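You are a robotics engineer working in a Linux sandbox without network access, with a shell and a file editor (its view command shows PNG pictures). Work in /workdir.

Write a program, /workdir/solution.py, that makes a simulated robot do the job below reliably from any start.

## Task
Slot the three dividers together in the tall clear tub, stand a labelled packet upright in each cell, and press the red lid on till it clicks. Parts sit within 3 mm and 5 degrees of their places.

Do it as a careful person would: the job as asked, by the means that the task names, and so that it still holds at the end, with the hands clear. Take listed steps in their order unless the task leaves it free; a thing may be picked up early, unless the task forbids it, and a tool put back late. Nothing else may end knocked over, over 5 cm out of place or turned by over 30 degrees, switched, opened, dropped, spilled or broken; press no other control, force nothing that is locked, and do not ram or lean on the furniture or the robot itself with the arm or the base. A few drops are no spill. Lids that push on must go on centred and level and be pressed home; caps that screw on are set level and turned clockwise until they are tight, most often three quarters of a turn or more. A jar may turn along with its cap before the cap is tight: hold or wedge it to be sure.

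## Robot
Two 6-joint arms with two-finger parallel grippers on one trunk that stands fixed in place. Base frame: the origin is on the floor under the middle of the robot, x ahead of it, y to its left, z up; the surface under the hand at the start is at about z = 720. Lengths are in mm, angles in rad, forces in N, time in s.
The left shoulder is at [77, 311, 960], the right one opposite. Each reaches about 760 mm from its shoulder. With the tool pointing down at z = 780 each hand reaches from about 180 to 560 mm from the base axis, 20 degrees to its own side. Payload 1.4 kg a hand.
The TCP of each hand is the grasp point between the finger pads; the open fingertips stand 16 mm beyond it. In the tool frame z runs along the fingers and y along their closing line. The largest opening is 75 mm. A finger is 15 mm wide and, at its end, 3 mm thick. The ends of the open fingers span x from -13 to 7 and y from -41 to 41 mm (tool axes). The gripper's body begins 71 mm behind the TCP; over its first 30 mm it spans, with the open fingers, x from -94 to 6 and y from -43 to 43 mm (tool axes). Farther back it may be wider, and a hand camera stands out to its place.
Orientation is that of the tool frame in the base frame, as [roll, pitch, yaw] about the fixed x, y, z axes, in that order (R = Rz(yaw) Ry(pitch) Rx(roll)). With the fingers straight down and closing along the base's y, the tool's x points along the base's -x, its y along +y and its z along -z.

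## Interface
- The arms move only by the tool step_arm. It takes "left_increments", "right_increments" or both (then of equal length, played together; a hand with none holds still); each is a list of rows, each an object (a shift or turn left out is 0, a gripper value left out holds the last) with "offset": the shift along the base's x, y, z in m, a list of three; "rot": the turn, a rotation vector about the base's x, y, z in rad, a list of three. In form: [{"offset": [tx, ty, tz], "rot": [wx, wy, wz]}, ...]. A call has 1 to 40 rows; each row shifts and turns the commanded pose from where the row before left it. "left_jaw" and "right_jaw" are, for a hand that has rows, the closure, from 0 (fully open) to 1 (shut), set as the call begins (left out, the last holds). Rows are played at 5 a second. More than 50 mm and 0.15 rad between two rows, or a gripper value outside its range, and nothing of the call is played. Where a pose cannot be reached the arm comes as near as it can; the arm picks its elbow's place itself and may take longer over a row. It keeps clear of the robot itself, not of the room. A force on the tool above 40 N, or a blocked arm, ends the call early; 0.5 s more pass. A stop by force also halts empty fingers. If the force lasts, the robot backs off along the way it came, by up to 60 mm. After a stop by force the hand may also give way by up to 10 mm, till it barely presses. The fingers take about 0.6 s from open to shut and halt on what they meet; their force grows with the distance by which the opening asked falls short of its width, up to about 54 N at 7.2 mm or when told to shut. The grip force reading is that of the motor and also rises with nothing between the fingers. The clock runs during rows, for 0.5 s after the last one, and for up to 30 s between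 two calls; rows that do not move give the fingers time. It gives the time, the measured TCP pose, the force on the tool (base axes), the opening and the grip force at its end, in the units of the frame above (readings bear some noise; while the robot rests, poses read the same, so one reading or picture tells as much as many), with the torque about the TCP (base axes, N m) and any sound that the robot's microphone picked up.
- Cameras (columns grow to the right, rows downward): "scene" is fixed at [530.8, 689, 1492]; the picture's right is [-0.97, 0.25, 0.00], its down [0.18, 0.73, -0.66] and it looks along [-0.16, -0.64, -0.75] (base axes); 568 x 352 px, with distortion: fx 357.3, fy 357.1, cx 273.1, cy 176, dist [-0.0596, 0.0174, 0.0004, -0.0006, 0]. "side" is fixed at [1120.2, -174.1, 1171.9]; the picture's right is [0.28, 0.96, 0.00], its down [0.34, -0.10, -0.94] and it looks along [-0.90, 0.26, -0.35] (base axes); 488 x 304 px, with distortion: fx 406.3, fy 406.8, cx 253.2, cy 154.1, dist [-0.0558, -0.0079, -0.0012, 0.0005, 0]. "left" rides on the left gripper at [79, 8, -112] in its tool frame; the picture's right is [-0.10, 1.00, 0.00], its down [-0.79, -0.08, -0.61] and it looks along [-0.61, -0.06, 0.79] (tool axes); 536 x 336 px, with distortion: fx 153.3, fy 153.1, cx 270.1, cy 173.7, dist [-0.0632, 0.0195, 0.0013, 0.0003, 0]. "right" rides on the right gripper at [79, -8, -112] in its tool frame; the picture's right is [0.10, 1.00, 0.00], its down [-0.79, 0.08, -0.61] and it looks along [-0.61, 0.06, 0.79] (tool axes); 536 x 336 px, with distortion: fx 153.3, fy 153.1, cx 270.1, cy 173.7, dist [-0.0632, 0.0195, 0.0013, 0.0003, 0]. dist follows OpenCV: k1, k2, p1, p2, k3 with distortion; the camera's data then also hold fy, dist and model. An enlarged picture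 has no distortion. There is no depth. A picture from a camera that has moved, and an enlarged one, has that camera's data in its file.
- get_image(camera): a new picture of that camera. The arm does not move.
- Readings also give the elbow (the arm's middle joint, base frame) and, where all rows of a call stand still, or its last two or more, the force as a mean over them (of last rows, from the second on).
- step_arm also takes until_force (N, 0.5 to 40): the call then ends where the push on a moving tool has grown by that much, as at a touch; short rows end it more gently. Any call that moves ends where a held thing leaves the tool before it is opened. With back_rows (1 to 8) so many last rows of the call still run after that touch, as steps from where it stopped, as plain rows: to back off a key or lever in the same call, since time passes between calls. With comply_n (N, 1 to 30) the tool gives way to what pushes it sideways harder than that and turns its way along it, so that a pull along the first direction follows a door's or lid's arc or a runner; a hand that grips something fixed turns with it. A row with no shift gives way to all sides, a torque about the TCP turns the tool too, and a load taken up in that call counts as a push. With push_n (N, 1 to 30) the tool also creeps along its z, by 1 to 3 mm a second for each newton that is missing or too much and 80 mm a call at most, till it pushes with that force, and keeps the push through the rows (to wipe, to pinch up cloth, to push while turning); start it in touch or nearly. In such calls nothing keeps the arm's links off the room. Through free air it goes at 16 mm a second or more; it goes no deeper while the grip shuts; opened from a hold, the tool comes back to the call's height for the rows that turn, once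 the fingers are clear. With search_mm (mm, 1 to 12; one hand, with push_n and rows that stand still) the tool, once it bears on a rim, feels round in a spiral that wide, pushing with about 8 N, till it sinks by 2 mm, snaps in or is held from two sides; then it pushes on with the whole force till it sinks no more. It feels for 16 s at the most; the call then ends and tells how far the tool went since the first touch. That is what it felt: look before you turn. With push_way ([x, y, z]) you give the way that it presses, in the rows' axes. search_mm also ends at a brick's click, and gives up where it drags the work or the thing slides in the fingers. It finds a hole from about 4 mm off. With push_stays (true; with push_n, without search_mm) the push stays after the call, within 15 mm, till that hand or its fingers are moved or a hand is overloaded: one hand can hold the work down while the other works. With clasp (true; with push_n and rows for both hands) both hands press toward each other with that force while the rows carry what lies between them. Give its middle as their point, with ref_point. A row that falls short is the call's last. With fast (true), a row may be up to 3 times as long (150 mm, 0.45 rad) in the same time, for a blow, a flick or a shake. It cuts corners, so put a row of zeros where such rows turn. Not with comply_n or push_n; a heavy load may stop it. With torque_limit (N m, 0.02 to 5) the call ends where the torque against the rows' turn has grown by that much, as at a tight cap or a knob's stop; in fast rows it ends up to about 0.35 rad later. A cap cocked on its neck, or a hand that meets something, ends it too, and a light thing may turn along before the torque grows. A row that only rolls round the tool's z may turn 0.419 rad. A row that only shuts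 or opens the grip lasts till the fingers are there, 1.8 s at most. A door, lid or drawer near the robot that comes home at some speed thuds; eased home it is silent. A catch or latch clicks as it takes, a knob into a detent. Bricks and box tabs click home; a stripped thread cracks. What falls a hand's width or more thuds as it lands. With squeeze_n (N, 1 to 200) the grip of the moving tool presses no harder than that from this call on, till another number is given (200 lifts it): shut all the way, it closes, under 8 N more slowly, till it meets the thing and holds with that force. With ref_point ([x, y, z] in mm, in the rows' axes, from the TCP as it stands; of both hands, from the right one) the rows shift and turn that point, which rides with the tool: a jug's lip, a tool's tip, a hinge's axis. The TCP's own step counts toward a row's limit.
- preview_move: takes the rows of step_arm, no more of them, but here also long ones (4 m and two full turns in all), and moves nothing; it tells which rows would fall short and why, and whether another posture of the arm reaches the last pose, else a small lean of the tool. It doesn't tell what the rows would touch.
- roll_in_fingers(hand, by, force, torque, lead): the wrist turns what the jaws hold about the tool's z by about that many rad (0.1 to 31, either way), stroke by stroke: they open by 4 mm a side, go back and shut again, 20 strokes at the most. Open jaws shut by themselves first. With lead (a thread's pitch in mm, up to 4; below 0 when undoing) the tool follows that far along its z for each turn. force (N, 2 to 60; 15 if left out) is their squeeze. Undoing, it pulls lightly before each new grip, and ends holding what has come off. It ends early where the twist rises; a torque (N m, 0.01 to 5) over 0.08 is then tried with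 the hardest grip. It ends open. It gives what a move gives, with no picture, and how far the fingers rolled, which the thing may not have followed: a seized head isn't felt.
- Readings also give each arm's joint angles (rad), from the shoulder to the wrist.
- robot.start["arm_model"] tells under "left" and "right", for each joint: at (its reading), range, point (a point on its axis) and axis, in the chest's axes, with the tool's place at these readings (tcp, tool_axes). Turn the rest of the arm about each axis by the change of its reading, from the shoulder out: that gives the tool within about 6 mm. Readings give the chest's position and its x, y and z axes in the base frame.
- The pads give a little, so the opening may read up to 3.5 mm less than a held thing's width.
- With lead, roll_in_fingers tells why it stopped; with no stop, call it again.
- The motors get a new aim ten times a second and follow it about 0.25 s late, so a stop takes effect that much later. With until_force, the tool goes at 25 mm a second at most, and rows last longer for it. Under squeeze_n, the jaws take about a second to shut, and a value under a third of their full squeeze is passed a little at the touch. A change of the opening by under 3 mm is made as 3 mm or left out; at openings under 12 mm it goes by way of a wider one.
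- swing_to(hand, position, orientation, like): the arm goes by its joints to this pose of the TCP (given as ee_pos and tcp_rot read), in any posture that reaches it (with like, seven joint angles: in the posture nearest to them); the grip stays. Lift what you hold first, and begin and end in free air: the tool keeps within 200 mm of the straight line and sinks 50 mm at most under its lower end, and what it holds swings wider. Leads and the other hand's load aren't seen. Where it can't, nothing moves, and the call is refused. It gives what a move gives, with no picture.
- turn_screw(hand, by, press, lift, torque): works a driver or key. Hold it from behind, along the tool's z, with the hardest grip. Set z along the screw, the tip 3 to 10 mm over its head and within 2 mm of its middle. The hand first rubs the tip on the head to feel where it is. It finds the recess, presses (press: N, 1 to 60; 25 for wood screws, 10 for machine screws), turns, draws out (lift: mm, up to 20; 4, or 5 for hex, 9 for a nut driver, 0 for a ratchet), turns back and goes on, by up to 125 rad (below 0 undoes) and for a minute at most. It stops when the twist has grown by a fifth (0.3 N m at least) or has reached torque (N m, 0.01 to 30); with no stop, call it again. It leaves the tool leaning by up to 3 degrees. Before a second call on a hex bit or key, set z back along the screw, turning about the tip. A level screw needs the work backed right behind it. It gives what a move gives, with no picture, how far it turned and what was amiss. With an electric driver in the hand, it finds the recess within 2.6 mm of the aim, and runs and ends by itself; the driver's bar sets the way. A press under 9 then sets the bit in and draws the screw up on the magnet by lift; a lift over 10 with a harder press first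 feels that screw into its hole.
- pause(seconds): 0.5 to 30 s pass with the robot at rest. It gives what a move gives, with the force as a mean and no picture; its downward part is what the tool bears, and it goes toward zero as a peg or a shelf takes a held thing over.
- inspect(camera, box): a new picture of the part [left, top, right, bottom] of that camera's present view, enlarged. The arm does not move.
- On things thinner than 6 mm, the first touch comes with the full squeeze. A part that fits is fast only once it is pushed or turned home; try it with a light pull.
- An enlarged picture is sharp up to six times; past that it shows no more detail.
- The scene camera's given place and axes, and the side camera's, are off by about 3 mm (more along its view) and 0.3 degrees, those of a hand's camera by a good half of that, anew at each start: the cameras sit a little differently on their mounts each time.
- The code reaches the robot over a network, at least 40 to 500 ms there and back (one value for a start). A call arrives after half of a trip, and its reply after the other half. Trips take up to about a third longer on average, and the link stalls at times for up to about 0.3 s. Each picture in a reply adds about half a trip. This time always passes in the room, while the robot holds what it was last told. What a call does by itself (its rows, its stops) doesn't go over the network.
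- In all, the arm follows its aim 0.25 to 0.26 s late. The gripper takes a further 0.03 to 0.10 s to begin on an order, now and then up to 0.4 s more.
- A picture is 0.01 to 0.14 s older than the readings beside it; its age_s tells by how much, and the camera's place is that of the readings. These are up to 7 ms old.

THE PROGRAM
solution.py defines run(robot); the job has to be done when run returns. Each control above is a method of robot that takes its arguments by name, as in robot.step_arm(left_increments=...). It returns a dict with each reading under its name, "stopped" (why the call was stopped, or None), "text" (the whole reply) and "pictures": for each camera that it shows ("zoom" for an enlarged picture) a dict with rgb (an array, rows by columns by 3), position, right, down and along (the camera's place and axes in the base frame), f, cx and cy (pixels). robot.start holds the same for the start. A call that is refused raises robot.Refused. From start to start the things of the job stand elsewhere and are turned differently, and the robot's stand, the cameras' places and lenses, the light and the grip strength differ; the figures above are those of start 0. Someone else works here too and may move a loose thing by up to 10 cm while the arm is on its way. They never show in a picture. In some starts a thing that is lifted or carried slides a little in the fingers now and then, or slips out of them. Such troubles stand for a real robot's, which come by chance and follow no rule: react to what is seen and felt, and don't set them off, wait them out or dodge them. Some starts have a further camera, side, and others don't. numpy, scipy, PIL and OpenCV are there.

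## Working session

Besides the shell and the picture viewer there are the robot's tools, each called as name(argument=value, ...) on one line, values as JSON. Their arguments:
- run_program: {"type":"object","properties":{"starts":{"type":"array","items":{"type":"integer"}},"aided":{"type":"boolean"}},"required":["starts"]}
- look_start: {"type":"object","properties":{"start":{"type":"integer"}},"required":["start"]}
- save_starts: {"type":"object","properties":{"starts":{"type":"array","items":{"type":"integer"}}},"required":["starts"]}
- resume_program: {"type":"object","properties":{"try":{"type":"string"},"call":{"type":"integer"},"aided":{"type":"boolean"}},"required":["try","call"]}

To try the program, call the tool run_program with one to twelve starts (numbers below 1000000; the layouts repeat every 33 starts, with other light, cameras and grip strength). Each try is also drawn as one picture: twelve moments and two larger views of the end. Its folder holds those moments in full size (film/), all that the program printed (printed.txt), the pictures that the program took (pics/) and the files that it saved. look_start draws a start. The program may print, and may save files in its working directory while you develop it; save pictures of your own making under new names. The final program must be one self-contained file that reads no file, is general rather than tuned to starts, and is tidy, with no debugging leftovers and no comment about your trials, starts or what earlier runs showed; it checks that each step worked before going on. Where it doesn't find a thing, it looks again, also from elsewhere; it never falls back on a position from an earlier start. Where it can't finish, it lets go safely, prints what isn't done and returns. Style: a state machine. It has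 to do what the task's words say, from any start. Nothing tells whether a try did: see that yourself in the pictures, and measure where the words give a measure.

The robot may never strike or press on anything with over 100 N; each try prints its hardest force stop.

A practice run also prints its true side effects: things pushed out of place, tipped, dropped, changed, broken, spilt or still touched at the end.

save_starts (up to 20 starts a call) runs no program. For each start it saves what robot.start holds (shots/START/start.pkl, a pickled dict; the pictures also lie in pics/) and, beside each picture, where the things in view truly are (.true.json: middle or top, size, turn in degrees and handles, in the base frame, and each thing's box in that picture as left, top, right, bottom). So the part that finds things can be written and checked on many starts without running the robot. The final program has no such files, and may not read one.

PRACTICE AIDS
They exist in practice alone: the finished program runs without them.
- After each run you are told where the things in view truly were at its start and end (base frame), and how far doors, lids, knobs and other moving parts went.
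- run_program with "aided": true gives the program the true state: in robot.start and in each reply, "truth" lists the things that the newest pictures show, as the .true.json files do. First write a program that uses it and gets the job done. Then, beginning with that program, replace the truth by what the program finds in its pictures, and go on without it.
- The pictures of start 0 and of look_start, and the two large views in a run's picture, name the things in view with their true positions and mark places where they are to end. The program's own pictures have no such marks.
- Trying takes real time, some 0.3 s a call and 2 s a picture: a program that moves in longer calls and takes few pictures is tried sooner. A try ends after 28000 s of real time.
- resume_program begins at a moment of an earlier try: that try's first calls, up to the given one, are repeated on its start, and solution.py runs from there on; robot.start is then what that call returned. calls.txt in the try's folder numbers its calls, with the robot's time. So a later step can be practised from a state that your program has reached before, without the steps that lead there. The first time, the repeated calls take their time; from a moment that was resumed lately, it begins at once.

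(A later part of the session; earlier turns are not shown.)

```bash
cd /workdir; cat > lay.py <<'E'
import json,pickle,glob,os,numpy as np,cv2
def things(s):
    th={}
    for f in glob.glob(f'shots/{s}/pics/*.true.json'):
        for t in json.load(open(f))['things']:
            th[(t['name'],tuple(t['centre']))]=t
    return list(th.values())
if __name__=='__main__':
  ims=[]
  for s in range(33):
    im=np.full((200,330,3),255,np.uint8)
    P=lambda x,y:(int(165-y*0.3),int(250-x*0.3))
    for t in things(s):
        if 'size' not in t: continue
        a=np.radians(t.get('yaw',0)); c=t['centre']; sx,sy=t['size'][:2]
        pts=[P(c[0]+np.cos(a)*u*sx/2-np.sin(a)*v*sy/2,c[1]+np.sin(a)*u*sx/2+np.cos(a)*v*sy/2) for u,v in[(1,1),(1,-1),(-1,-1),(-1,1)]]
        n=t['name']
        col=(0,0,255) if 'red' in n else (0,160,200) if 'packet' in n else (255,0,0) if 'tall' in n else (0,128,0) if 'divider' in n else (150,150,150)
        cv2.polylines(im,[np.array(pts)],True,col,1,cv2.LINE_AA)
        if t['name']=='tall clear tub': print(s,t['centre'],t['yaw'],t['size'],t['foot_top_z'],sum('packet' in q['name'] for q in things(s)),set((q['name'],tuple(q['size'])) for q in things(s) if 'packet' in q['name']),[ (q['centre'],q['yaw']) for q in things(s) if 'short' in q['name'] or 'red' in q['name']])
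    cv2.putText(im,str(s),(3,14),0,0.5,(0,0,0))
    cv2.line(im,P(200,0),P(800,0),(220,220,220));cv2.line(im,P(400,-500),P(400,500),(220,220,220))
    cv2.rectangle(im,(0,0),(329,199),(0,0,0))
    ims.append(im)
  ims+= [ims[0]*0]*2
  cv2.imwrite('lay.png',np.vstack([np.hstack(ims[i:i+5]) for i in range(0,35,5)]))
E
python3 lay.py
```

```text
0 [498.0, -57.0, 770.0] 174.0 [146.0, 120.0, 100.0] [720.0, 820.0] 6 {('yellow label packet', (58.0, 25.0, 88.0))} [([498.0, 120.0, 766.0], -25.0), ([495.0, 341.0, 736.0], -157.0)]
1 [318.0, -206.0, 770.0] -67.0 [146.0, 120.0, 100.0] [720.0, 820.0] 6 {('yellow label packet', (58.0, 25.0, 88.0))} [([371.0, -33.0, 766.0], -7.0), ([402.0, 136.0, 736.0], -122.0)]
2 [432.0, -92.0, 770.0] -88.0 [146.0, 120.0, 100.0] [720.0, 820.0] 6 {('yellow label packet', (58.0, 25.0, 88.0))} [([414.0, 60.0, 766.0], -14.0), ([421.0, 322.0, 736.0], 169.0)]
3 [426.0, -84.0, 770.0] -75.0 [146.0, 120.0, 100.0] [720.0, 820.0] 6 {('yellow label packet', (58.0, 25.0, 88.0))} [([400.0, 58.0, 766.0], 0.0), ([403.0, 269.0, 736.0], 33.0)]
4 [483.0, -111.0, 770.0] -176.0 [146.0, 120.0, 100.0] [720.0, 820.0] 6 {('yellow label packet', (58.0, 25.0, 88.0))} [([513.0, 35.0, 766.0], -15.0), ([465.0, 206.0, 736.0], -113.0)]
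5 [423.0, -42.0, 770.0] 0.0 [146.0, 120.0, 100.0] [720.0, 820.0] 6 {('yellow label packet', (58.0, 25.0, 88.0))} [([461.0, 98.0, 766.0], 2.0), ([440.0, 250.0, 736.0], 90.0)]
6 [520.0, -137.0, 770.0] -79.0 [146.0, 120.0, 100.0] [720.0, 820.0] 6 {('yellow label packet', (58.0, 25.0, 88.0))} [([442.0, 8.0, 766.0], -6.0), ([536.0, 209.0, 738.0], -20.0)]
7 [401.0, -151.0, 770.0] 75.0 [146.0, 120.0, 100.0] [720.0, 820.0] 6 {('yellow label packet', (58.0, 25.0, 88.0))} [([441.0, 13.0, 766.0], 1.0), ([490.0, 238.0, 736.0], 64.0)]
8 [521.0, -98.0, 770.0] -97.0 [146.0, 120.0, 100.0] [720.0, 820.0] 6 {('yellow label packet', (58.0, 25.0, 88.0))} [([447.0, 61.0, 766.0], 14.0), ([544.0, 241.0, 738.0], 36.0)]
9 [513.0, -121.0, 770.0] -75.0 [146.0, 120.0, 100.0] [720.0, 820.0] 6 {('yellow label packet', (58.0, 25.0, 88.0))} [([443.0, 37.0, 766.0], 16.0), ([453.0, 242.0, 736.0], -30.0)]
10 [410.0, 3.0, 770.0] -84.0 [146.0, 120.0, 100.0] [720.0, 820.0] 6 {('yellow label packet', (58.0, 25.0, 88.0))} [([451.0, 158.0, 766.0], -1.0), ([524.0, 306.0, 738.0], -82.0)]
11 [466.0, -37.0, 770.0] -110.0 [146.0, 120.0, 100.0] [720.0, 820.0] 6 {('yellow label packet', (58.0, 25.0, 88.0))} [([437.0, 122.0, 766.0], 0.0), ([403.0, 365.0, 736.0], -132.0)]
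12 [549.0, -18.0, 770.0] -101.0 [146.0, 120.0, 100.0] [720.0, 820.0] 6 {('yellow label packet', (58.0, 25.0, 88.0))} [([525.0, 149.0, 766.0], 2.0), ([581.0, 285.0, 738.0], -7.0)]
13 [490.0, -85.0, 770.0] -90.0 [146.0, 120.0, 100.0] [720.0, 820.0] 6 {('yellow label packet', (58.0, 25.0, 88.0))} [([570.0, 81.0, 766.0], 14.0), ([500.0, 275.0, 736.0], -19.0)]
14 [528.0, -144.0, 770.0] -100.0 [146.0, 120.0, 100.0] [720.0, 820.0] 6 {('yellow label packet', (58.0, 25.0, 88.0))} [([523.0, 37.0, 766.0], 22.0), ([568.0, 249.0, 736.0], -106.0)]
15 [440.0, -85.0, 770.0] -90.0 [146.0, 120.0, 100.0] [720.0, 820.0] 6 {('yellow label packet', (58.0, 25.0, 88.0))} [([502.0, 53.0, 766.0], -8.0), ([512.0, 246.0, 738.0], 79.0)]
16 [480.0, -172.0, 770.0] -87.0 [146.0, 120.0, 100.0] [720.0, 820.0] 6 {('yellow label packet', (58.0, 25.0, 88.0))} [([423.0, 0.0, 766.0], -6.0), ([477.0, 174.0, 736.0], -170.0)]
17 [520.0, -92.0, 770.0] -93.0 [146.0, 120.0, 100.0] [720.0, 820.0] 6 {('yellow label packet', (58.0, 25.0, 88.0))} [([415.0, 55.0, 766.0], -3.0), ([507.0, 248.0, 736.0], 100.0)]
18 [467.0, -73.0, 770.0] -106.0 [146.0, 120.0, 100.0] [720.0, 820.0] 6 {('yellow label packet', (58.0, 25.0, 88.0))} [([505.0, 97.0, 766.0], 36.0), ([414.0, 303.0, 736.0], -163.0)]
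19 [516.0, -188.0, 770.0] 103.0 [146.0, 120.0, 100.0] [720.0, 820.0] 6 {('yellow label packet', (58.0, 25.0, 88.0))} [([509.0, -38.0, 766.0], 3.0), ([514.0, 118.0, 737.0], -71.0)]
20 [450.0, -55.0, 770.0] -87.0 [146.0, 120.0, 100.0] [720.0, 820.0] 6 {('yellow label packet', (58.0, 25.0, 88.0))} [([527.0, 119.0, 766.0], -34.0), ([422.0, 304.0, 736.0], 6.0)]
21 [397.0, -93.0, 770.0] -99.0 [146.0, 120.0, 100.0] [720.0, 820.0] 6 {('yellow label packet', (58.0, 25.0, 88.0))} [([456.0, 49.0, 766.0], 6.0), ([391.0, 246.0, 736.0], 166.0)]
22 [366.0, -73.0, 770.0] -9.0 [146.0, 120.0, 100.0] [720.0, 820.0] 6 {('yellow label packet', (58.0, 25.0, 88.0))} [([469.0, 67.0, 766.0], -12.0), ([485.0, 280.0, 737.0], -68.0)]
23 [515.0, -189.0, 770.0] -99.0 [146.0, 120.0, 100.0] [720.0, 820.0] 6 {('yellow label packet', (58.0, 25.0, 88.0))} [([476.0, -49.0, 766.0], -3.0), ([556.0, 140.0, 737.0], 144.0)]
24 [411.0, -79.0, 770.0] -90.0 [146.0, 120.0, 100.0] [720.0, 820.0] 6 {('yellow label packet', (58.0, 25.0, 88.0))} [([403.0, 127.0, 766.0], -2.0), ([460.0, 270.0, 736.0], 169.0)]
25 [478.0, 25.0, 770.0] -93.0 [146.0, 120.0, 100.0] [720.0, 820.0] 6 {('yellow label packet', (58.0, 25.0, 88.0))} [([398.0, 157.0, 766.0], -1.0), ([477.0, 401.0, 736.0], -174.0)]
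26 [506.0, -65.0, 770.0] -99.0 [146.0, 120.0, 100.0] [720.0, 820.0] 6 {('yellow label packet', (58.0, 25.0, 88.0))} [([466.0, 111.0, 766.0], 2.0), ([529.0, 309.0, 736.0], 164.0)]
27 [543.0, -210.0, 770.0] -83.0 [146.0, 120.0, 100.0] [720.0, 820.0] 6 {('yellow label packet', (58.0, 25.0, 88.0))} [([456.0, -29.0, 766.0], 25.0), ([523.0, 145.0, 736.0], -91.0)]
28 [457.0, -108.0, 770.0] -107.0 [146.0, 120.0, 100.0] [720.0, 820.0] 6 {('yellow label packet', (58.0, 25.0, 88.0))} [([459.0, 107.0, 766.0], -22.0), ([481.0, 275.0, 738.0], 152.0)]
29 [440.0, -185.0, 770.0] -90.0 [146.0, 120.0, 100.0] [720.0, 820.0] 6 {('yellow label packet', (58.0, 25.0, 88.0))} [([424.0, -45.0, 766.0], -7.0), ([462.0, 185.0, 736.0], -127.0)]
30 [576.0, -39.0, 770.0] -81.0 [146.0, 120.0, 100.0] [720.0, 820.0] 6 {('yellow label packet', (58.0, 25.0, 88.0))} [([526.0, 100.0, 766.0], 2.0), ([480.0, 311.0, 736.0], 128.0)]
31 [486.0, -95.0, 770.0] -92.0 [146.0, 120.0, 100.0] [720.0, 820.0] 6 {('yellow label packet', (58.0, 25.0, 88.0))} [([554.0, 78.0, 766.0], -3.0), ([475.0, 267.0, 736.0], 9.0)]
32 [434.0, -169.0, 770.0] -80.0 [146.0, 120.0, 100.0] [720.0, 820.0] 6 {('yellow label packet', (58.0, 25.0, 88.0))} [([422.0, 1.0, 766.0], -4.0), ([397.0, 150.0, 736.0], 171.0)]
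```

View /workdir/lay.png

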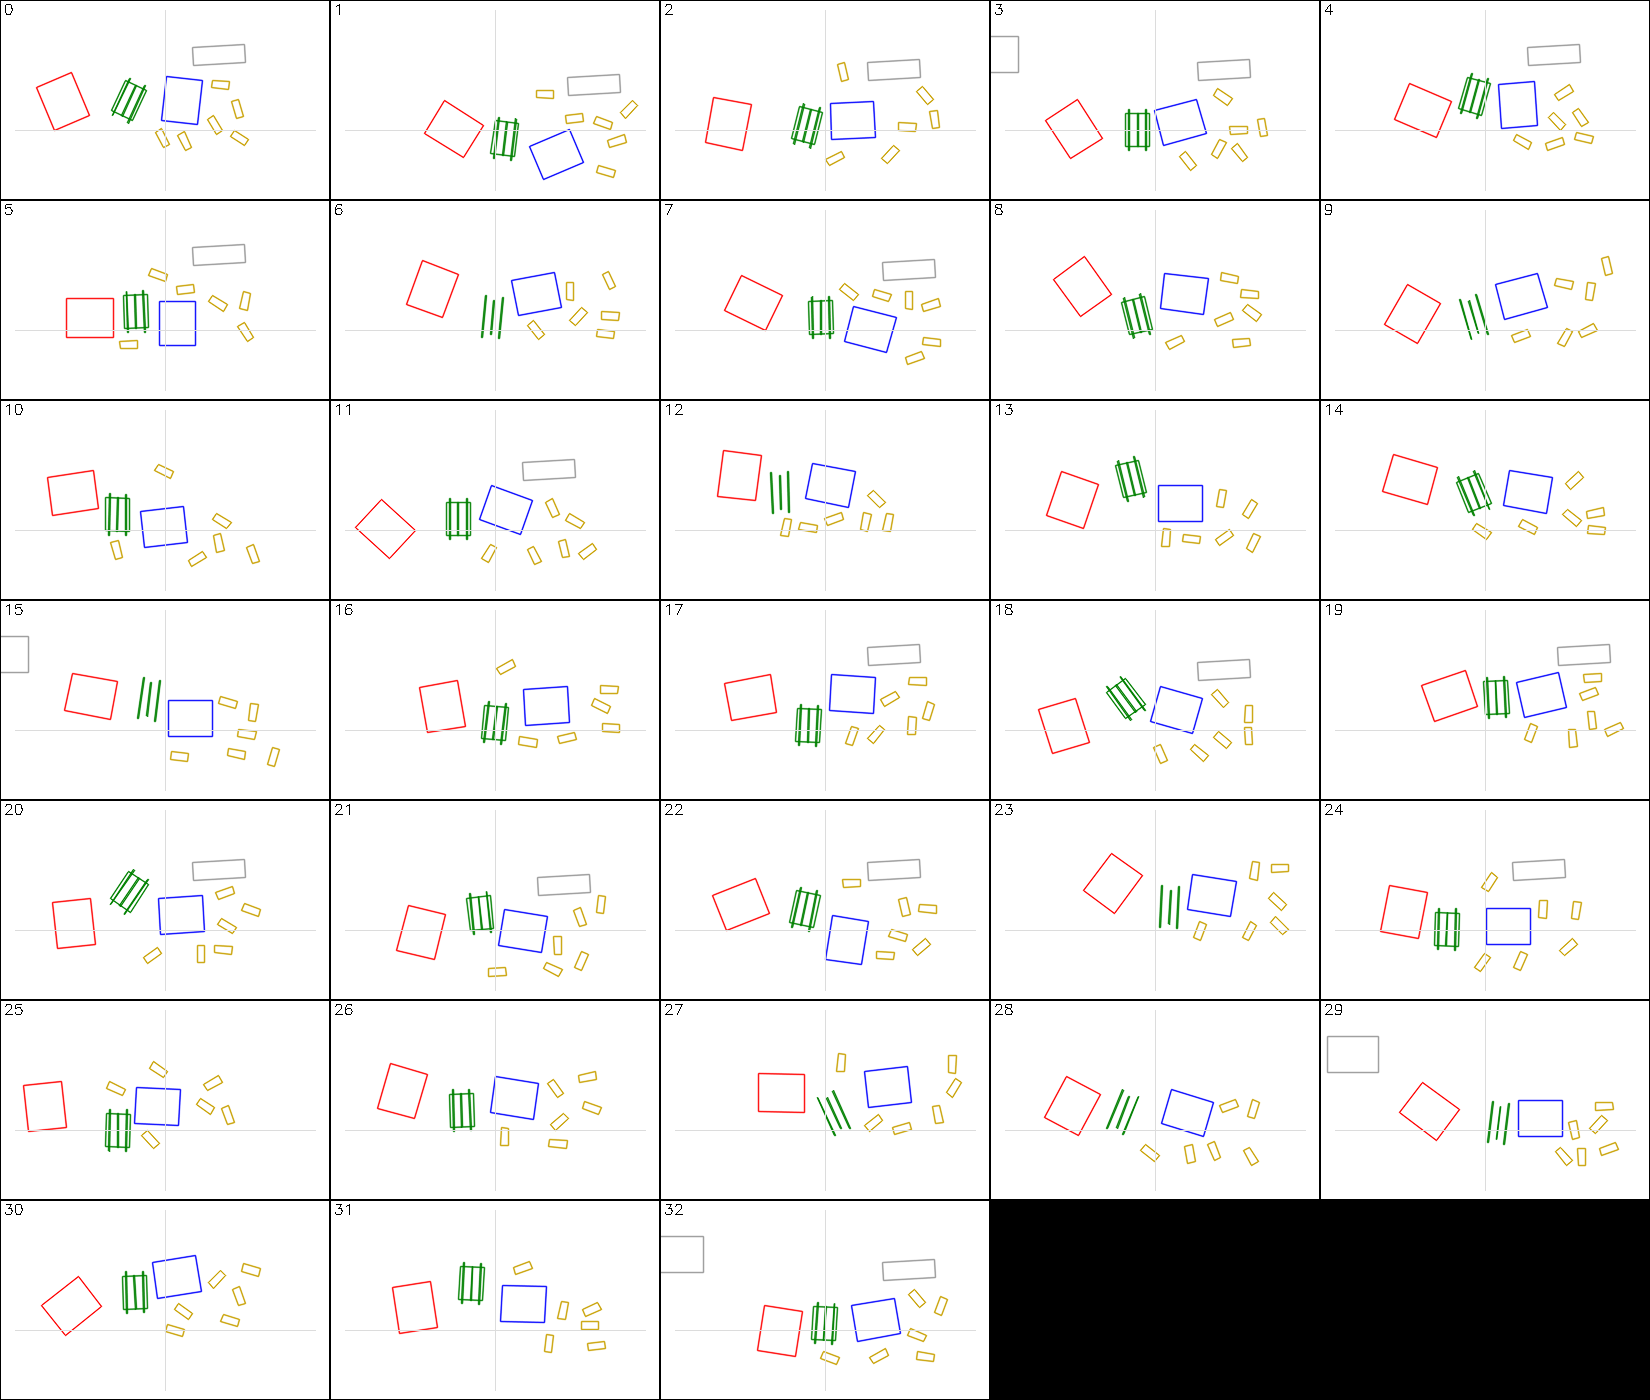

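```bash
cd /workdir; cat > mont.py <<'E'
import cv2,numpy as np
for k in range(3):
    ims=[cv2.imread(f'shots/{s}/pics/000_scene.png') for s in range(12*k,12*k+12)]
    cv2.imwrite(f'm{k}.png',np.vstack([np.hstack(ims[i:i+3]) for i in range(0,12,3)]))
E
python3 mont.py
```

```text
(no output)
```

View /workdir/m0.png

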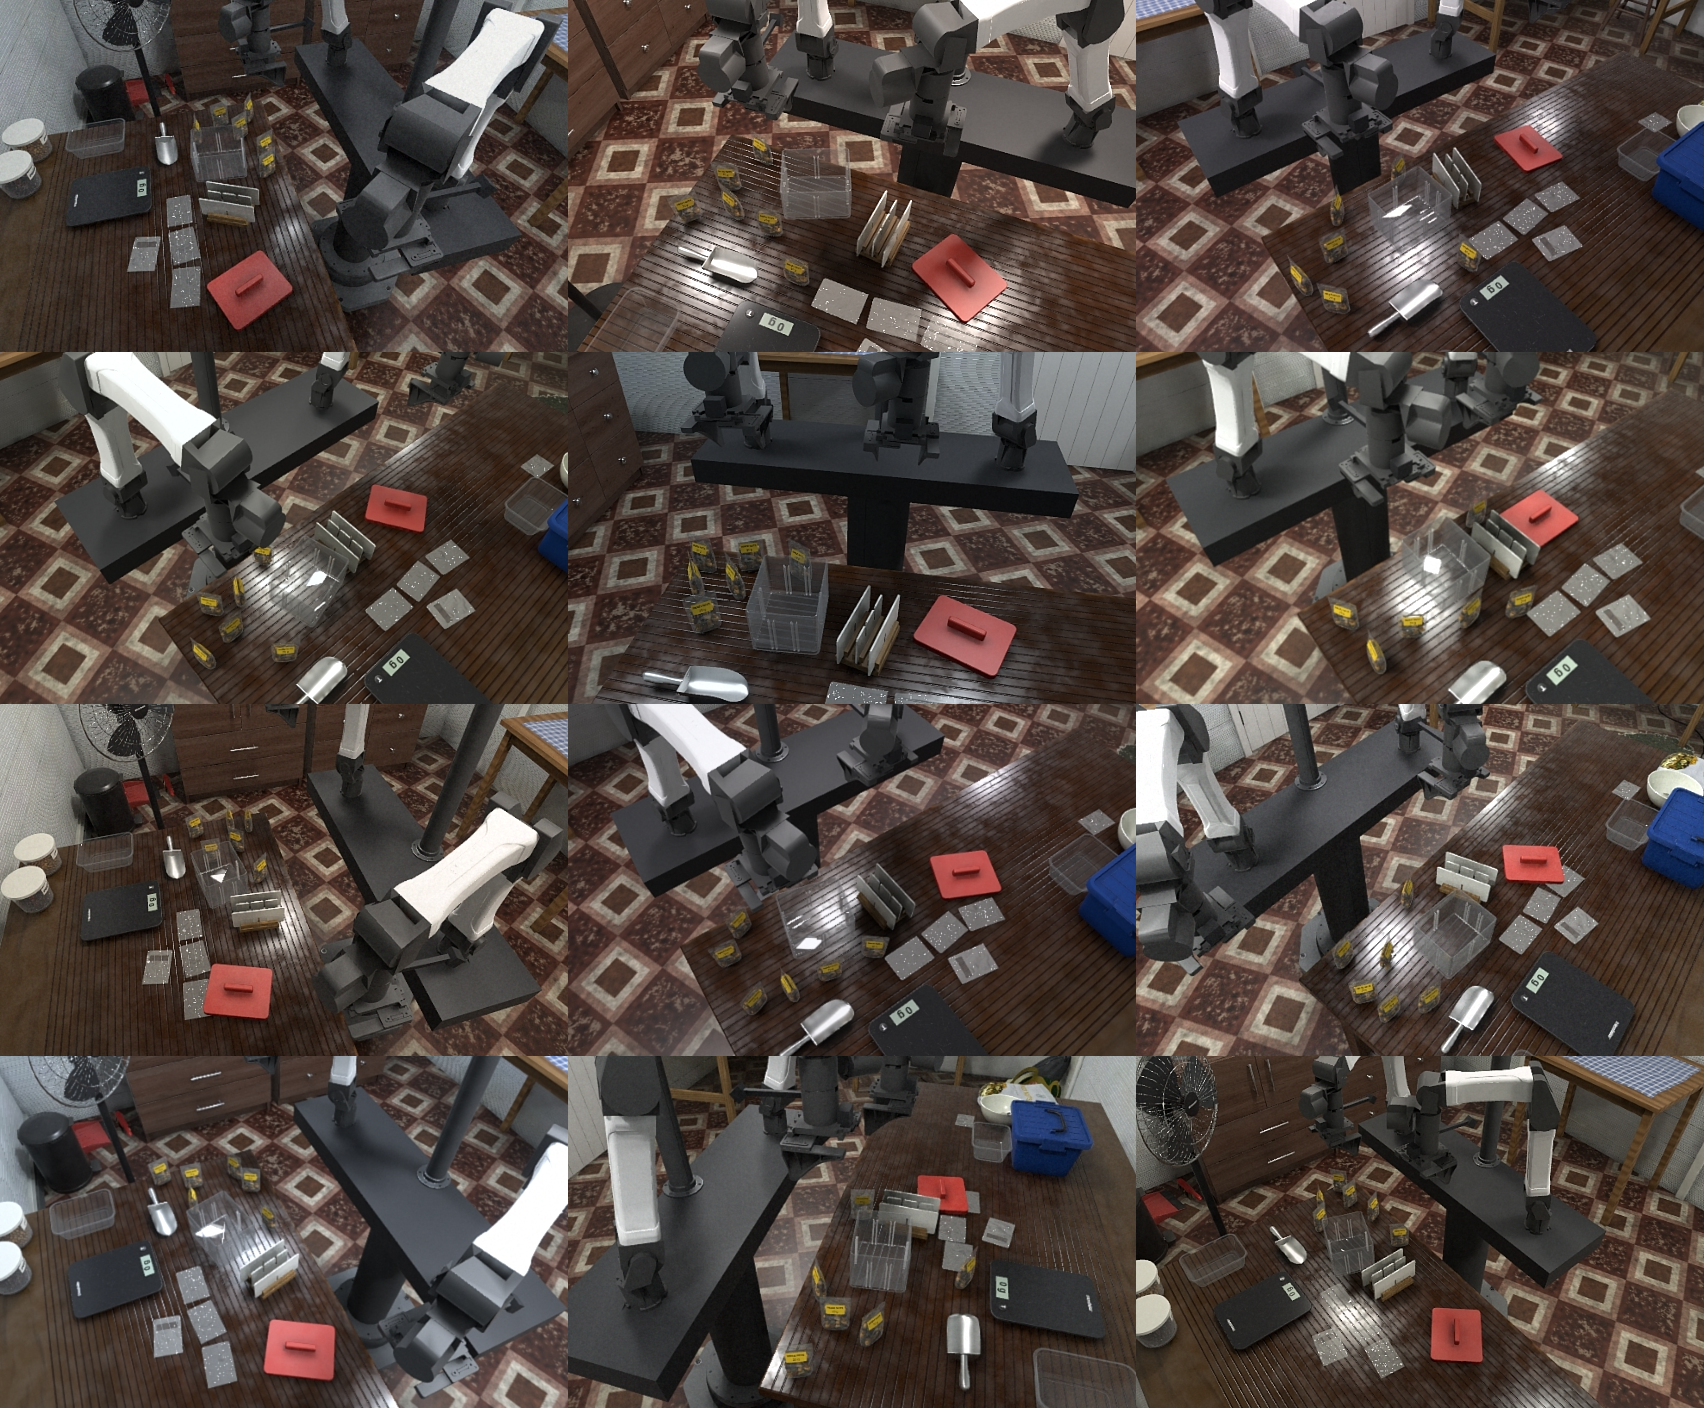

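```bash
cd /workdir; cat > solution.py <<'E'
import numpy as np, pickle, time
def proj(p,X):
    d=np.asarray(X,float)-p['position']
    x,y,z=d@p['right'],d@p['down'],d@p['along']
    return p['cx']+p['f']*x/z,p['cy']+p['f']*y/z,p['f']/z
def run(robot):
    st=robot.start
    print(st['truth'])
    print(dir(robot))
    done=set()
    for t in st['truth']:
        n=t['name']
        if n in done or n not in('tall clear tub','short divider','yellow label packet','red tub lid'): continue
        done.add(n)
        for c in('scene','side'):
            u,v,s=proj(st['pictures'][c],t['centre'])
            h=95*s
            box=[u-1.6*h,v-h,u+1.6*h,v+h]
            try:
                r=robot.inspect(camera=c,box=[int(b) for b in box])
                print(n,c,box,r['text'][:300],{k:(v if k!='rgb' else v.shape) for k,v in r['pictures']['zoom'].items()})
            except Exception as e: print(n,c,box,e)
    r=robot.inspect(camera='left',box=[170,120,370,250])
    print(r['text'],{k:(v if k!='rgb' else v.shape) for k,v in r['pictures']['zoom'].items()})
    r=robot.step_arm(left_increments=[{"offset":[0,0,0.0]}]*4,left_jaw=1.0)
    print(r['text'],r.keys(),r['pictures'].keys())
    r=robot.inspect(camera='left',box=[170,120,370,250])
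    r=robot.inspect(camera='left',box=[220,120,320,250])
    print(r['text'],{k:(v if k!='rgb' else v.shape) for k,v in r['pictures']['zoom'].items()})
E
```

```text
(no output)
```

run_program(starts=[4], aided=true)

```text
start 4: the program ran to its end; ended at 8 s after 12 calls; force stops 0; side effects: none; picture: runs/003_start4/film.png
truly, at the start (base frame, mm): tall clear tub middle [483.0, -111.0, 770.0], turned -176.0 degrees; short divider middle [513.0, 35.0, 766.0], turned -15.0 degrees; long divider middle [521.0, 62.0, 766.0], turned -15.0 degrees; long divider middle [506.0, 8.0, 766.0], turned -15.0 degrees; yellow label packet middle [353.0, -233.0, 764.0], turned -72.0 degrees; yellow label packet middle [373.0, -331.0, 764.0], turned 77.0 degrees; yellow label packet middle [361.0, -125.0, 764.0], turned 62.0 degrees; yellow label packet middle [429.0, -240.0, 764.0], turned -135.0 degrees; yellow label packet middle [524.0, -264.0, 764.0], turned 123.0 degrees; yellow label packet middle [442.0, -318.0, 764.0], turned 32.0 degrees; red tub lid middle [465.0, 206.0, 736.0], turned -113.0 degrees; divider rest middle [513.0, 35.0, 734.0], turned -105.0 degrees; flour scoop middle [650.0, -230.0, 736.0], turned -86.0 degrees; small zip bag middle [632.0, 32.0, 722.0]
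truly, at the end (base frame, mm): tall clear tub middle [483.0, -111.0, 770.0], turned -176.0 degrees; short divider middle [513.0, 35.0, 766.0], turned -15.0 degrees; long divider middle [521.0, 62.0, 766.0], turned -15.0 degrees; long divider middle [506.0, 8.0, 766.0], turned -15.0 degrees; yellow label packet middle [353.0, -233.0, 764.0], turned -72.0 degrees; yellow label packet middle [373.0, -331.0, 764.0], turned 77.0 degrees; yellow label packet middle [361.0, -125.0, 764.0], turned 62.0 degrees; yellow label packet middle [429.0, -240.0, 764.0], turned -135.0 degrees; yellow label packet middle [524.0, -264.0, 764.0], turned 123.0 degrees; yellow label packet middle [442.0, -318.0, 764.0], turned 32.0 degrees; red tub lid middle [465.0, 206.0, 736.0], turned -113.0 degrees; divider rest middle [513.0, 35.0, 734.0], turned -105.0 degrees; flour scoop middle [650.0, -230.0, 736.0], turned -86.0 degrees; small zip bag middle [632.0, 32.0, 722.0]
.float64(224.64385282400593), np.float64(483.3537696059553), np.float64(331.1995485592925)] 3.19 times; it has an f, cx and cy of its own {'position': array([1025.3,   75.1, 1384.6]), 'right': array([-0.1675,  0.9859,  0.    ]), 'down': array([ 0.6096,  0.1036, -0.7859]), 'along': array([-0.7748, -0.1317, -0.6183]), 'f': 1465.5, 'cx': -120.0, 'cy': -153.7, 'age_s': 0.064, 'rgb': (351, 568, 3)}
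red tub lid side [np.float64(157.52048415583755), np.float64(204.38142707572), np.float64(326.7391267694804), np.float64(310.14307870924677)] 310 is not a number from 0 to 304
2.47 times; it has an f, cx and cy of its own {'position': array([ 187.1,   65.1, 1081. ]), 'right': array([ 0.1086,  0.994 , -0.0116]), 'down': array([ 0.7868, -0.0789,  0.6121]), 'along': array([ 0.6075, -0.0757, -0.7907]), 'f': 377.9, 'cx': 268.5, 'cy': 137.0, 'age_s': 0.026, 'rgb': (332, 536, 3)}
clock: 6.8
left_ee_pos: [265.3, 55.0, 968.2]
left_tcp_rot: [-3.13, 0.0, 3.133]
left_wrist_force: [-0.5, -0.6, -0.9]
left_mean force: [-0.07, -0.13, -0.01]
left_ft_torque: [0.03, 0.0, -0.01]
left_finger_gap: 0.0
left_grasp_force: 39.9
left_joint angles: [0.773, 0.291, 0.0, 1.536, 1.306, 1.562, 0.764]
left_elbow: [129.1, 232.9, 1212.8]
right_ee_pos: [320.4, -230.4, 1004.8]
right_tcp_rot: [3.133, 0.002, -3.136]
right_wrist_force: [0.6, 0.1, 0.1]
right_mean force: [0.19, -0.14, 0.24]
right_ft_torque: [0.03, 0.0, 0.03]
right_finger_gap: 74.9
right_grasp_force: 0.1
right_joint angles: [0.222, 0.154, 0.0, 1.562, 1.422, 1.562, 0.215]
right_elbow: [119.1, -287.0, 1221.1]
left joints allow a turn about the tool's z of: [2.967, -1.222]
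chest position: [-0.0, 0.0, 959.9]
chest axes: [[1.0, 0.0, 0.0], [0.0, 1.0, 0.0], [0.0, 0.0, 1.0]] dict_keys(['stopped', 'text', 'clock', 'left_ee_pos', 'left_tcp_rot', 'left_wrist_force', 'left_mean force', 'left_ft_torque', 'left_finger_gap', 'left_grasp_force', 'left_joint angles', 'left_elbow', 'right_ee_pos', 'right_tcp_rot', 'right_wrist_force', 'right_mean force', 'right_ft_torque', 'right_finger_gap', 'right_grasp_force', 'right_joint angles', 'right_elbow', "left joints allow a turn about the tool's z of", 'chest position', 'chest axes', 'truth', 'pictures']) dict_keys([])
2.50 times; it has an f, cx and cy of its own {'position': array([ 187.1,   65.1, 1081. ]), 'right': array([ 0.1086,  0.994 , -0.0116]), 'down': array([ 0.7869, -0.0789,  0.6121]), 'along': array([ 0.6075, -0.0757, -0.7907]), 'f': 384.0, 'cx': 268.2, 'cy': 136.8, 'age_s': 0.05, 'rgb': (332, 536, 3)}
```

```bash
cd /workdir; ls -R runs/003_start4; cat runs/003_start4/calls.txt; head -c 5000 runs/003_start4/printed.txt | tail -c 2600; cat > tile.py <<'E'
import sys,cv2,numpy as np
def tile(ims,n,sc=1):
    h=max(i.shape[0] for i in ims);w=max(i.shape[1] for i in ims)
    ims=[np.pad(i,((0,h-i.shape[0]),(0,w-i.shape[1]),(0,0))) for i in ims]
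    while len(ims)%n: ims.append(ims[0]*0)
    o=np.vstack([np.hstack(ims[i:i+n]) for i in range(0,len(ims),n)])
    return cv2.resize(o,None,fx=sc,fy=sc,interpolation=cv2.INTER_AREA if sc<1 else cv2.INTER_CUBIC) if sc!=1 else o
if __name__=='__main__':
    ims=[]
    for f in sys.argv[3:]:
        im=cv2.imread(f); cv2.putText(im,f.split('/')[-1][:-4],(3,14),0,0.5,(0,255,255)); ims.append(im)
    cv2.imwrite('/workdir/v.png',tile(ims,int(sys.argv[1]),float(sys.argv[2])))
E
python3 tile.py 3 1 runs/003_start4/pics/*zoom*.png
```

```text
runs/003_start4:
calls.txt
film
film.png
pics
printed.txt
solution.py

runs/003_start4/film:
00_0s.png
01_0s.png
02_0s.png
03_7s.png
04_7s.png
05_7s.png
06_7s.png
07_7s.png
08_7s.png
09_8s.png
10_8s.png
11_8s.png

runs/003_start4/pics:
000_left.json
000_left.png
000_right.json
000_right.png
000_scene.json
000_scene.png
000_side.json
000_side.png
001_zoom.json
001_zoom.png
002_zoom.json
002_zoom.png
003_zoom.json
003_zoom.png
004_zoom.json
004_zoom.png
005_zoom.json
005_zoom.png
006_zoom.json
006_zoom.png
007_zoom.json
007_zoom.png
008_zoom.json
008_zoom.png
011_zoom.json
011_zoom.png
012_zoom.json
012_zoom.png
1 0.2 s inspect
2 0.8 s inspect
3 1.4 s inspect
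4 1.9 s inspect
5 2.5 s inspect
6 3.0 s inspect
7 3.6 s inspect
8 4.5 s inspect
9 6.8 s step_arm
10 7.2 s inspect
11 7.8 s inspect
module__', '__ne__', '__new__', '__reduce__', '__reduce_ex__', '__repr__', '__setattr__', '__sizeof__', '__static_attributes__', '__str__', '__subclasshook__', '__weakref__', '_answer', '_n', 'start']
tall clear tub scene [np.float64(137.02871605579978), np.float64(197.2183013631815), np.float64(306.1161310098131), np.float64(302.8979357094398)] 3.31 times; it has an f, cx and cy of its own {'position': array([1025.3,   75.1, 1384.6]), 'right': array([-0.1675,  0.9859,  0.    ]), 'down': array([ 0.6096,  0.1036, -0.7859]), 'along': array([-0.7748, -0.1317, -0.6183]), 'f': 1516.8, 'cx': 456.3, 'cy': -69.6, 'age_s': 0.059, 'rgb': (351, 568, 3)}
tall clear tub side [np.float64(141.53559698362062), np.float64(136.9797263993631), np.float64(260.9315056293352), np.float64(211.60216930293475)] 4.07 times; it has an f, cx and cy of its own {'position': array([ 607.6,  724.8, 1130. ]), 'right': array([-0.9538,  0.3005,  0.    ]), 'down': array([ 0.1032,  0.3276, -0.9391]), 'along': array([-0.2822, -0.8957, -0.3435]), 'f': 1450.6, 'cx': 460.4, 'cy': 74.2, 'age_s': 0.072, 'rgb': (308, 488, 3)}
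short divider scene [np.float64(211.29768763164645), np.float64(219.66979530136163), np.float64(389.00419268033704), np.float64(330.73636095679325)] 3.12 times; it has an f, cx and cy of its own {'position': array([1025.3,   75.1, 1384.6]), 'right': array([-0.1675,  0.9859,  0.    ]), 'down': array([ 0.6096,  0.1036, -0.7859]), 'along': array([-0.7748, -0.1317, -0.6183]), 'f': 1430.5, 'cx': 198.8, 'cy': -134.4, 'age_s': 0.061, 'rgb': (351, 568, 3)}
short divider side [np.float64(128.59845659469158), np.float64(159.23641627519325), np.float64(269.3830919505367), np.float64(247.22681337259647)] 3.42 times; it has an f, cx and cy of its own {'position': array([ 607.6,  724.8, 1130. ]), 'right': array([-0.9538,  0.3005,  0.    ]), 'down': array([ 0.1032,  0.3276, -0.9391]), 'along': array([-0.2822, -0.8957, -0.3435]), 'f': 1219.8, 'cx': 433.7, 'cy': -15.3, 'age_s': 0.074, 'rgb': (308, 488, 3)}
yellow label packet scene [np.float64(106.57204148059728), np.float64(152.20888011521978), np.float64(254.10273469578064), np.float64(244.41556337470936)] 3.78 times; it has an f, cx and cy of its own {'position': array([1025.3,   75.1, 1384.6]), 'right': array([-0.1675,  0.9859,  0.    ]), 'down': array([ 0.6096,  0.1036, -0.7859]), 'along': array([-0.7748, -0.1317, -0.6183]), 'f': 1734.5, 'cx': 638.5, 'cy': 91.5, 'age_s': 0.053, 'rgb': (351, 568, 3)}
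yellow label packet side [np.float64(186.6854240200613), np.float64(123.25748977105548), np.float64(289.33688778705704), np.float64(187.4146
```

View /workdir/v.png

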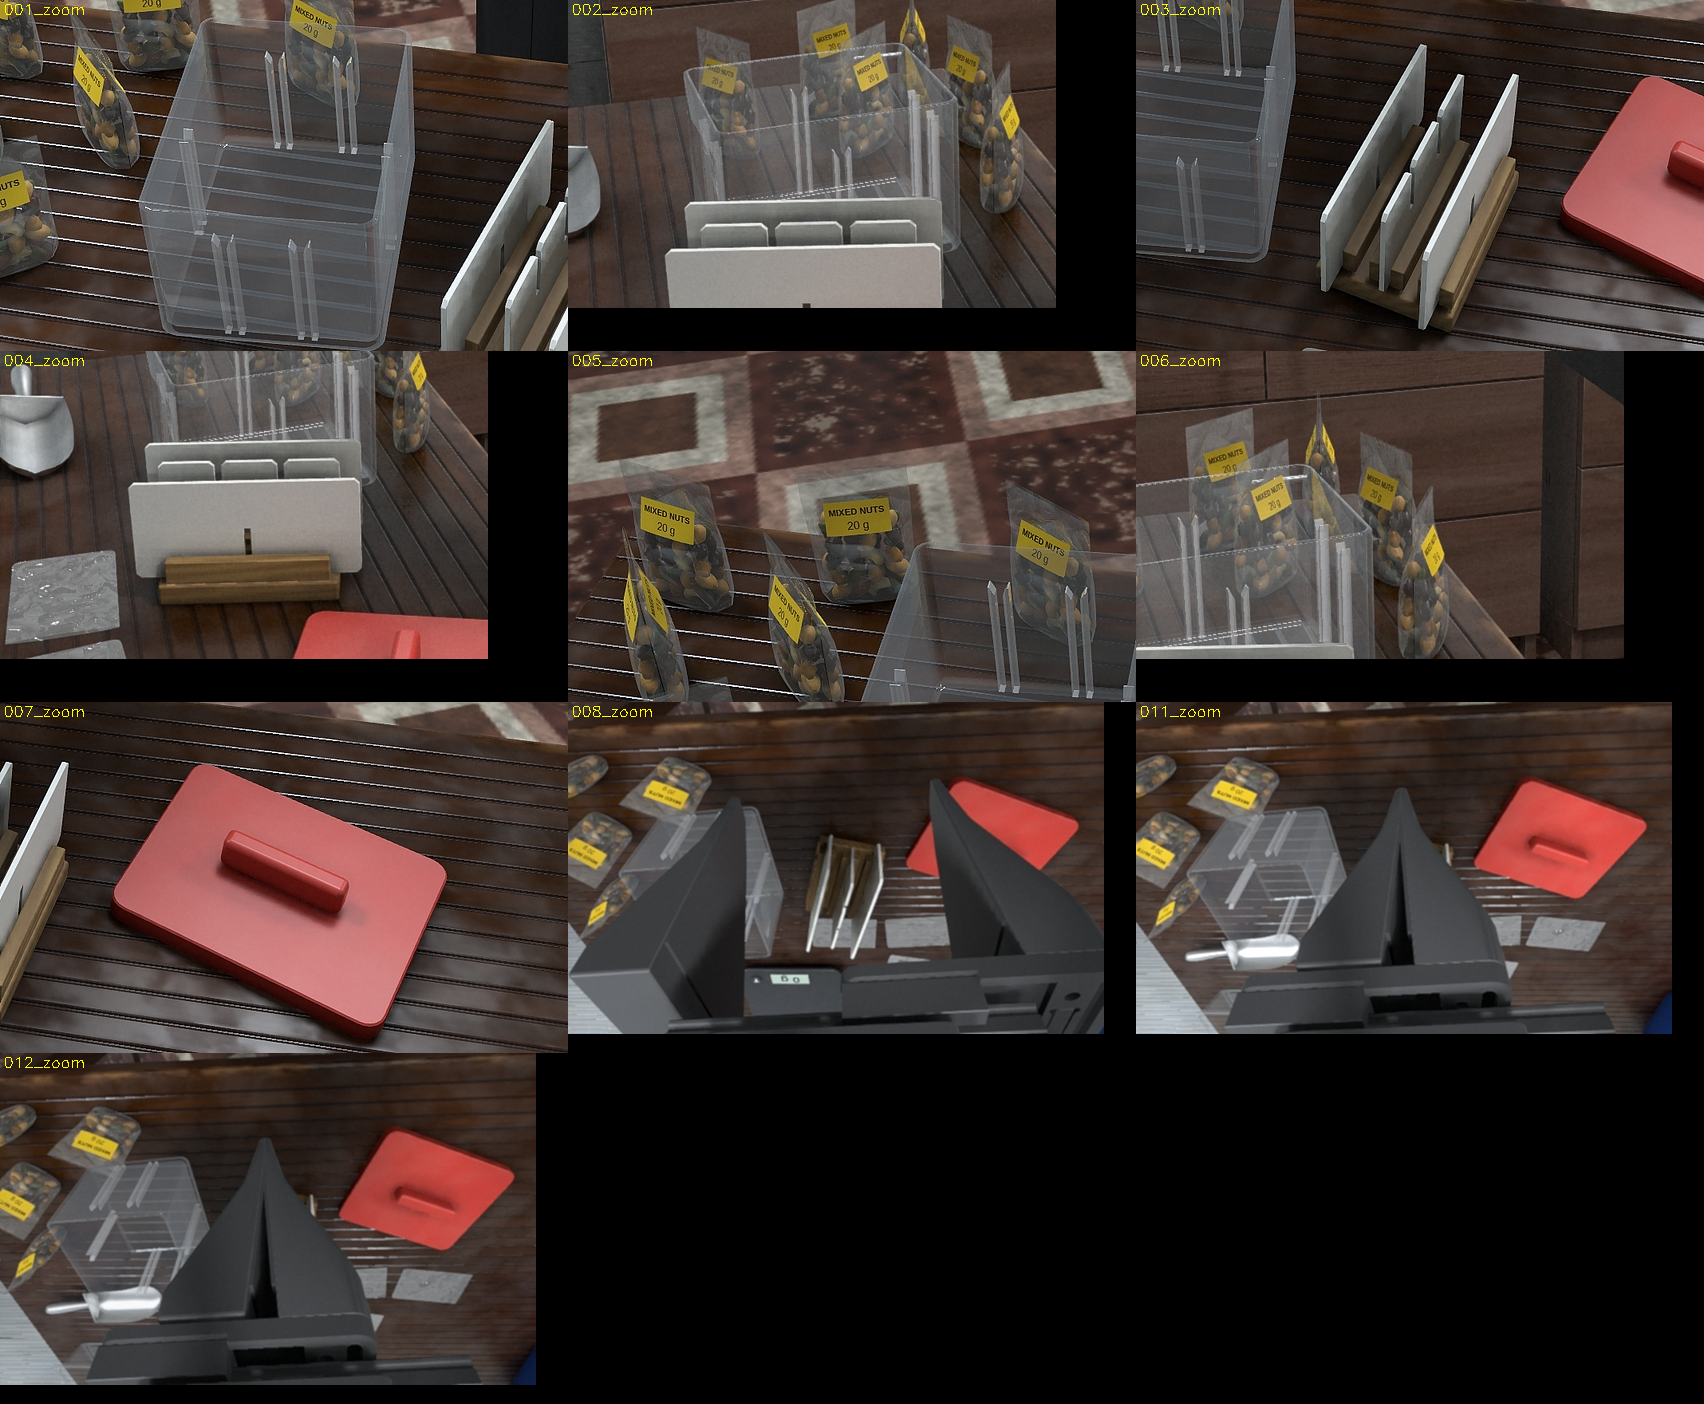

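```bash
mkdir -p /workdir/dev; cd /workdir; cat > dev/kin0.py <<'E'
import numpy as np, pickle, time, math
from scipy.spatial.transform import Rotation as Rot
def rv(v): return Rot.from_rotvec(v).as_matrix()
def logR(R): return Rot.from_matrix(R).as_rotvec()
def pose(R,p):
    T=np.eye(4);T[:3,:3]=R;T[:3,3]=p;return T
def inv(T): return pose(T[:3,:3].T,-T[:3,:3].T@T[:3,3])
DOWN=np.diag([-1.,1,-1])
def toolR(yaw,tilt=0,side=0):
    return rv([0,0,yaw])@rv([0,-tilt,0])@rv([side,0,0])@DOWN
def read_pose(r,h): return pose(Rot.from_euler('xyz',r[h+'_tcp_rot']).as_matrix(),r[h+'_ee_pos'])
def fk_model(m,q,chest=(0,0,960)):
    T=np.eye(4)
    for i in range(7):
        R=rv(np.array(m['axis'][i])*(q[i]-m['at'][i]));p=np.array(m['point'][i])
        T=T@pose(R,p-R@p)
    T=T@pose(np.array(m['tool_axes']).T,m['tcp']);T[:3,3]+=chest
    return T
L1,L2,EO,L3,L4,XO=264.0,252.24,0.2402,74.0,166.2,44.7
def ik(h,T):
    s=1 if h=='right' else -1
    x,z,p=T[:3,0],T[:3,2],T[:3,3]
    W=p-XO*x-L4*z-np.array([60,-300*s,960.])
    az=math.atan2(W[1],W[0]);r=np.array([math.cos(az),math.sin(az),0]);t=np.array([-r[1],r[0],0])
    ph=math.atan2(z@r,z[2])%(2*math.pi)
    a,b=W@r-20-L3*math.sin(ph),W[2]-L3*math.cos(ph)
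    D=math.hypot(a,b)
    c=(D*D-L1*L1-L2*L2)/(2*L1*L2);e=math.acos(max(-1,min(1,c)))
    q2=math.atan2(a,b)-math.atan2(L2*math.sin(e),L1+L2*math.cos(e))
    q4=e+EO
    n=-r*math.cos(ph)+np.array([0,0,math.sin(ph)])
    q6=math.pi/2-s*math.asin(z@t)
    q7=s*math.atan2(np.cross(-n,x)@z,-n@x)
    return np.array([s*az,q2,0,q4,ph-q2-q4,q6,q7]),L1+L2-D
E
cat > t1.py <<'E'
exec(open('dev/kin0.py').read())
np.set_printoptions(precision=4,suppress=True)
for s in (0,1,5):
  d=pickle.load(open(f'shots/{s}/start.pkl','rb'))
  for h in('left','right'):
    m=d['arm_model'][h]
    print(h,ik(h,read_pose(d,h))[0]-d[h+'_joint angles'],fk_model(m,d[h+'_joint angles'])[:3,3]-d[h+'_ee_pos'])
    q=np.array([0.3,0.9,0,1.0,0.7,1.2,-1.0])
    print(ik(h,fk_model(m,q))[0]-q)
E
python3 t1.py
```

```text
left [ 0.0008  0.0008  0.     -0.0026  0.      0.0011  0.0004] [ 0.1284 -0.2944 -0.5428]
[ 0.0012  0.001   0.     -0.0029  0.0014  0.0006  0.0011]
right [-0.0008  0.0022  0.     -0.0013 -0.0014  0.0002 -0.0004] [ 0.0146 -0.0723  0.3023]
[ 0.0013  0.001   0.     -0.0029  0.0015  0.0008  0.0013]
left [-0.0014  0.0008  0.     -0.0013 -0.0006 -0.0002 -0.0009] [-0.0257  0.0596 -0.1329]
[ 0.001   0.001   0.     -0.0027  0.0013  0.0005  0.001 ]
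right [-0.0024  0.0024  0.     -0.003  -0.0005 -0.001  -0.002 ] [-0.1413  0.5771 -0.2262]
[ 0.0015  0.001   0.     -0.0026  0.0012  0.0008  0.0014]
left [ 0.0001  0.0023  0.     -0.0039  0.0005  0.0015 -0.0015] [-0.123   0.1224 -0.2852]
[ 0.0012  0.0014  0.     -0.0038  0.0021  0.0005  0.001 ]
right [-0.0019  0.0019  0.     -0.0023  0.0011  0.0001 -0.0004] [ 0.0843  0.357  -0.0832]
[ 0.0012  0.0008  0.     -0.0025  0.0013  0.0006  0.001 ]
```

```bash
cd /workdir; cat > dev/exp0.py <<'E'
np.set_printoptions(precision=2,suppress=True,linewidth=200)
class Rec:
    def __init__(s,robot):
        s.robot=robot;s.log=[('start',{},robot.start)];s.last=robot.start
        s.cmd={h:read_pose(robot.start,h) for h in('left','right')}
    def call(s,name,**k):
        r=getattr(s.robot,name)(**k)
        if 'left_ee_pos' in r: s.last=r
        s.log.append((name,dict(k,cmd={h:s.cmd[h].copy() for h in s.cmd},last={a:b for a,b in s.last.items() if a!='pictures'}),r));return r
    def move(s,h,T,step=30,rstep=0.12,still=0,tag='',**k):
        C=s.cmd[h];d=T[:3,3]-C[:3,3];w=logR(T[:3,:3]@C[:3,:3].T)
        n=max(1,int(np.ceil(max(np.linalg.norm(d)/step,np.linalg.norm(w)/rstep))))
        rows=[{'offset':list(d/n/1000),'rot':list(w/n)}]*n+[{'offset':[0,0,0]}]*still
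        s.cmd[h]=T.copy()
        r=s.call('step_arm',**{h+'_increments':rows},**k)
        M=read_pose(r,h)
        print(tag,h,'t',r['clock'],'cmd',T[:3,3],'err',M[:3,3]-T[:3,3],np.degrees(logR(M[:3,:3]@T[:3,:3].T)),'dq',(np.array(r[h+'_joint angles'])-ik(h,T)[0])[[0,1,3,4,5,6]]*1000//1,'F',r[h+'_wrist_force'],r['stopped'] or '')
        return r
    def save(s): pickle.dump(s.log,open('log.pkl','wb'))
def find(r,n): return [t for t in r['truth'] if t['name']==n]
def proj(p,X):
    d=np.asarray(X,float)-p['position']
    x,y,z=d@p['right'],d@p['down'],d@p['along']
    return p['cx']+p['f']*x/z,p['cy']+p['f']*y/z,p['f']/z
def zoom(R,c,X,half):
    p=R.robot.start['pictures'][c];H,W=p['rgb'].shape[:2]
    u,v,s=proj(p,X);h=half*s
    b=[max(0,u-1.6*h),max(0,v-h),min(W,u+1.6*h),min(H,v+h)]
    return R.call('inspect',camera=c,box=[int(x) for x in b])
E
cat dev/kin0.py dev/exp0.py > solution.py; cat >> solution.py <<'E'
def run(robot):
    R=Rec(robot);h='right'
    tub=find(robot.start,'tall clear tub')[0];c=np.array(tub['centre'])
    T=pose(toolR(0.5),[c[0],c[1],900])
    R.move(h,T)
    R.move(h,T,still=5)
    for ax in range(3):
        for d in [1,1,1,1,1,1,1,1,-1,-1,-1,-1,-1,-1,-1,-1,-1,-1,-1,-1,4]:
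            T[ax,3]+=d;R.move(h,T,tag=f'ax{ax} {d}')
    for ax in range(3):
        for d in [30,-30,-30,30]:
            T[ax,3]+=d;R.move(h,T,tag=f'ax{ax} {d}')
    for d in [.01]*4+[-.01]*6:
        T[:3,:3]=rv([0,0,d])@T[:3,:3];R.move(h,T,tag=f'yaw {d}')
    R.call('get_image',camera=h)
    R.call('inspect',camera=h,box=[170,110,370,235])
    T[2,3]=850;R.move(h,T)
    R.call('inspect',camera=h,box=[170,110,370,235])
    R.save()
E
```

```text
(no output)
```

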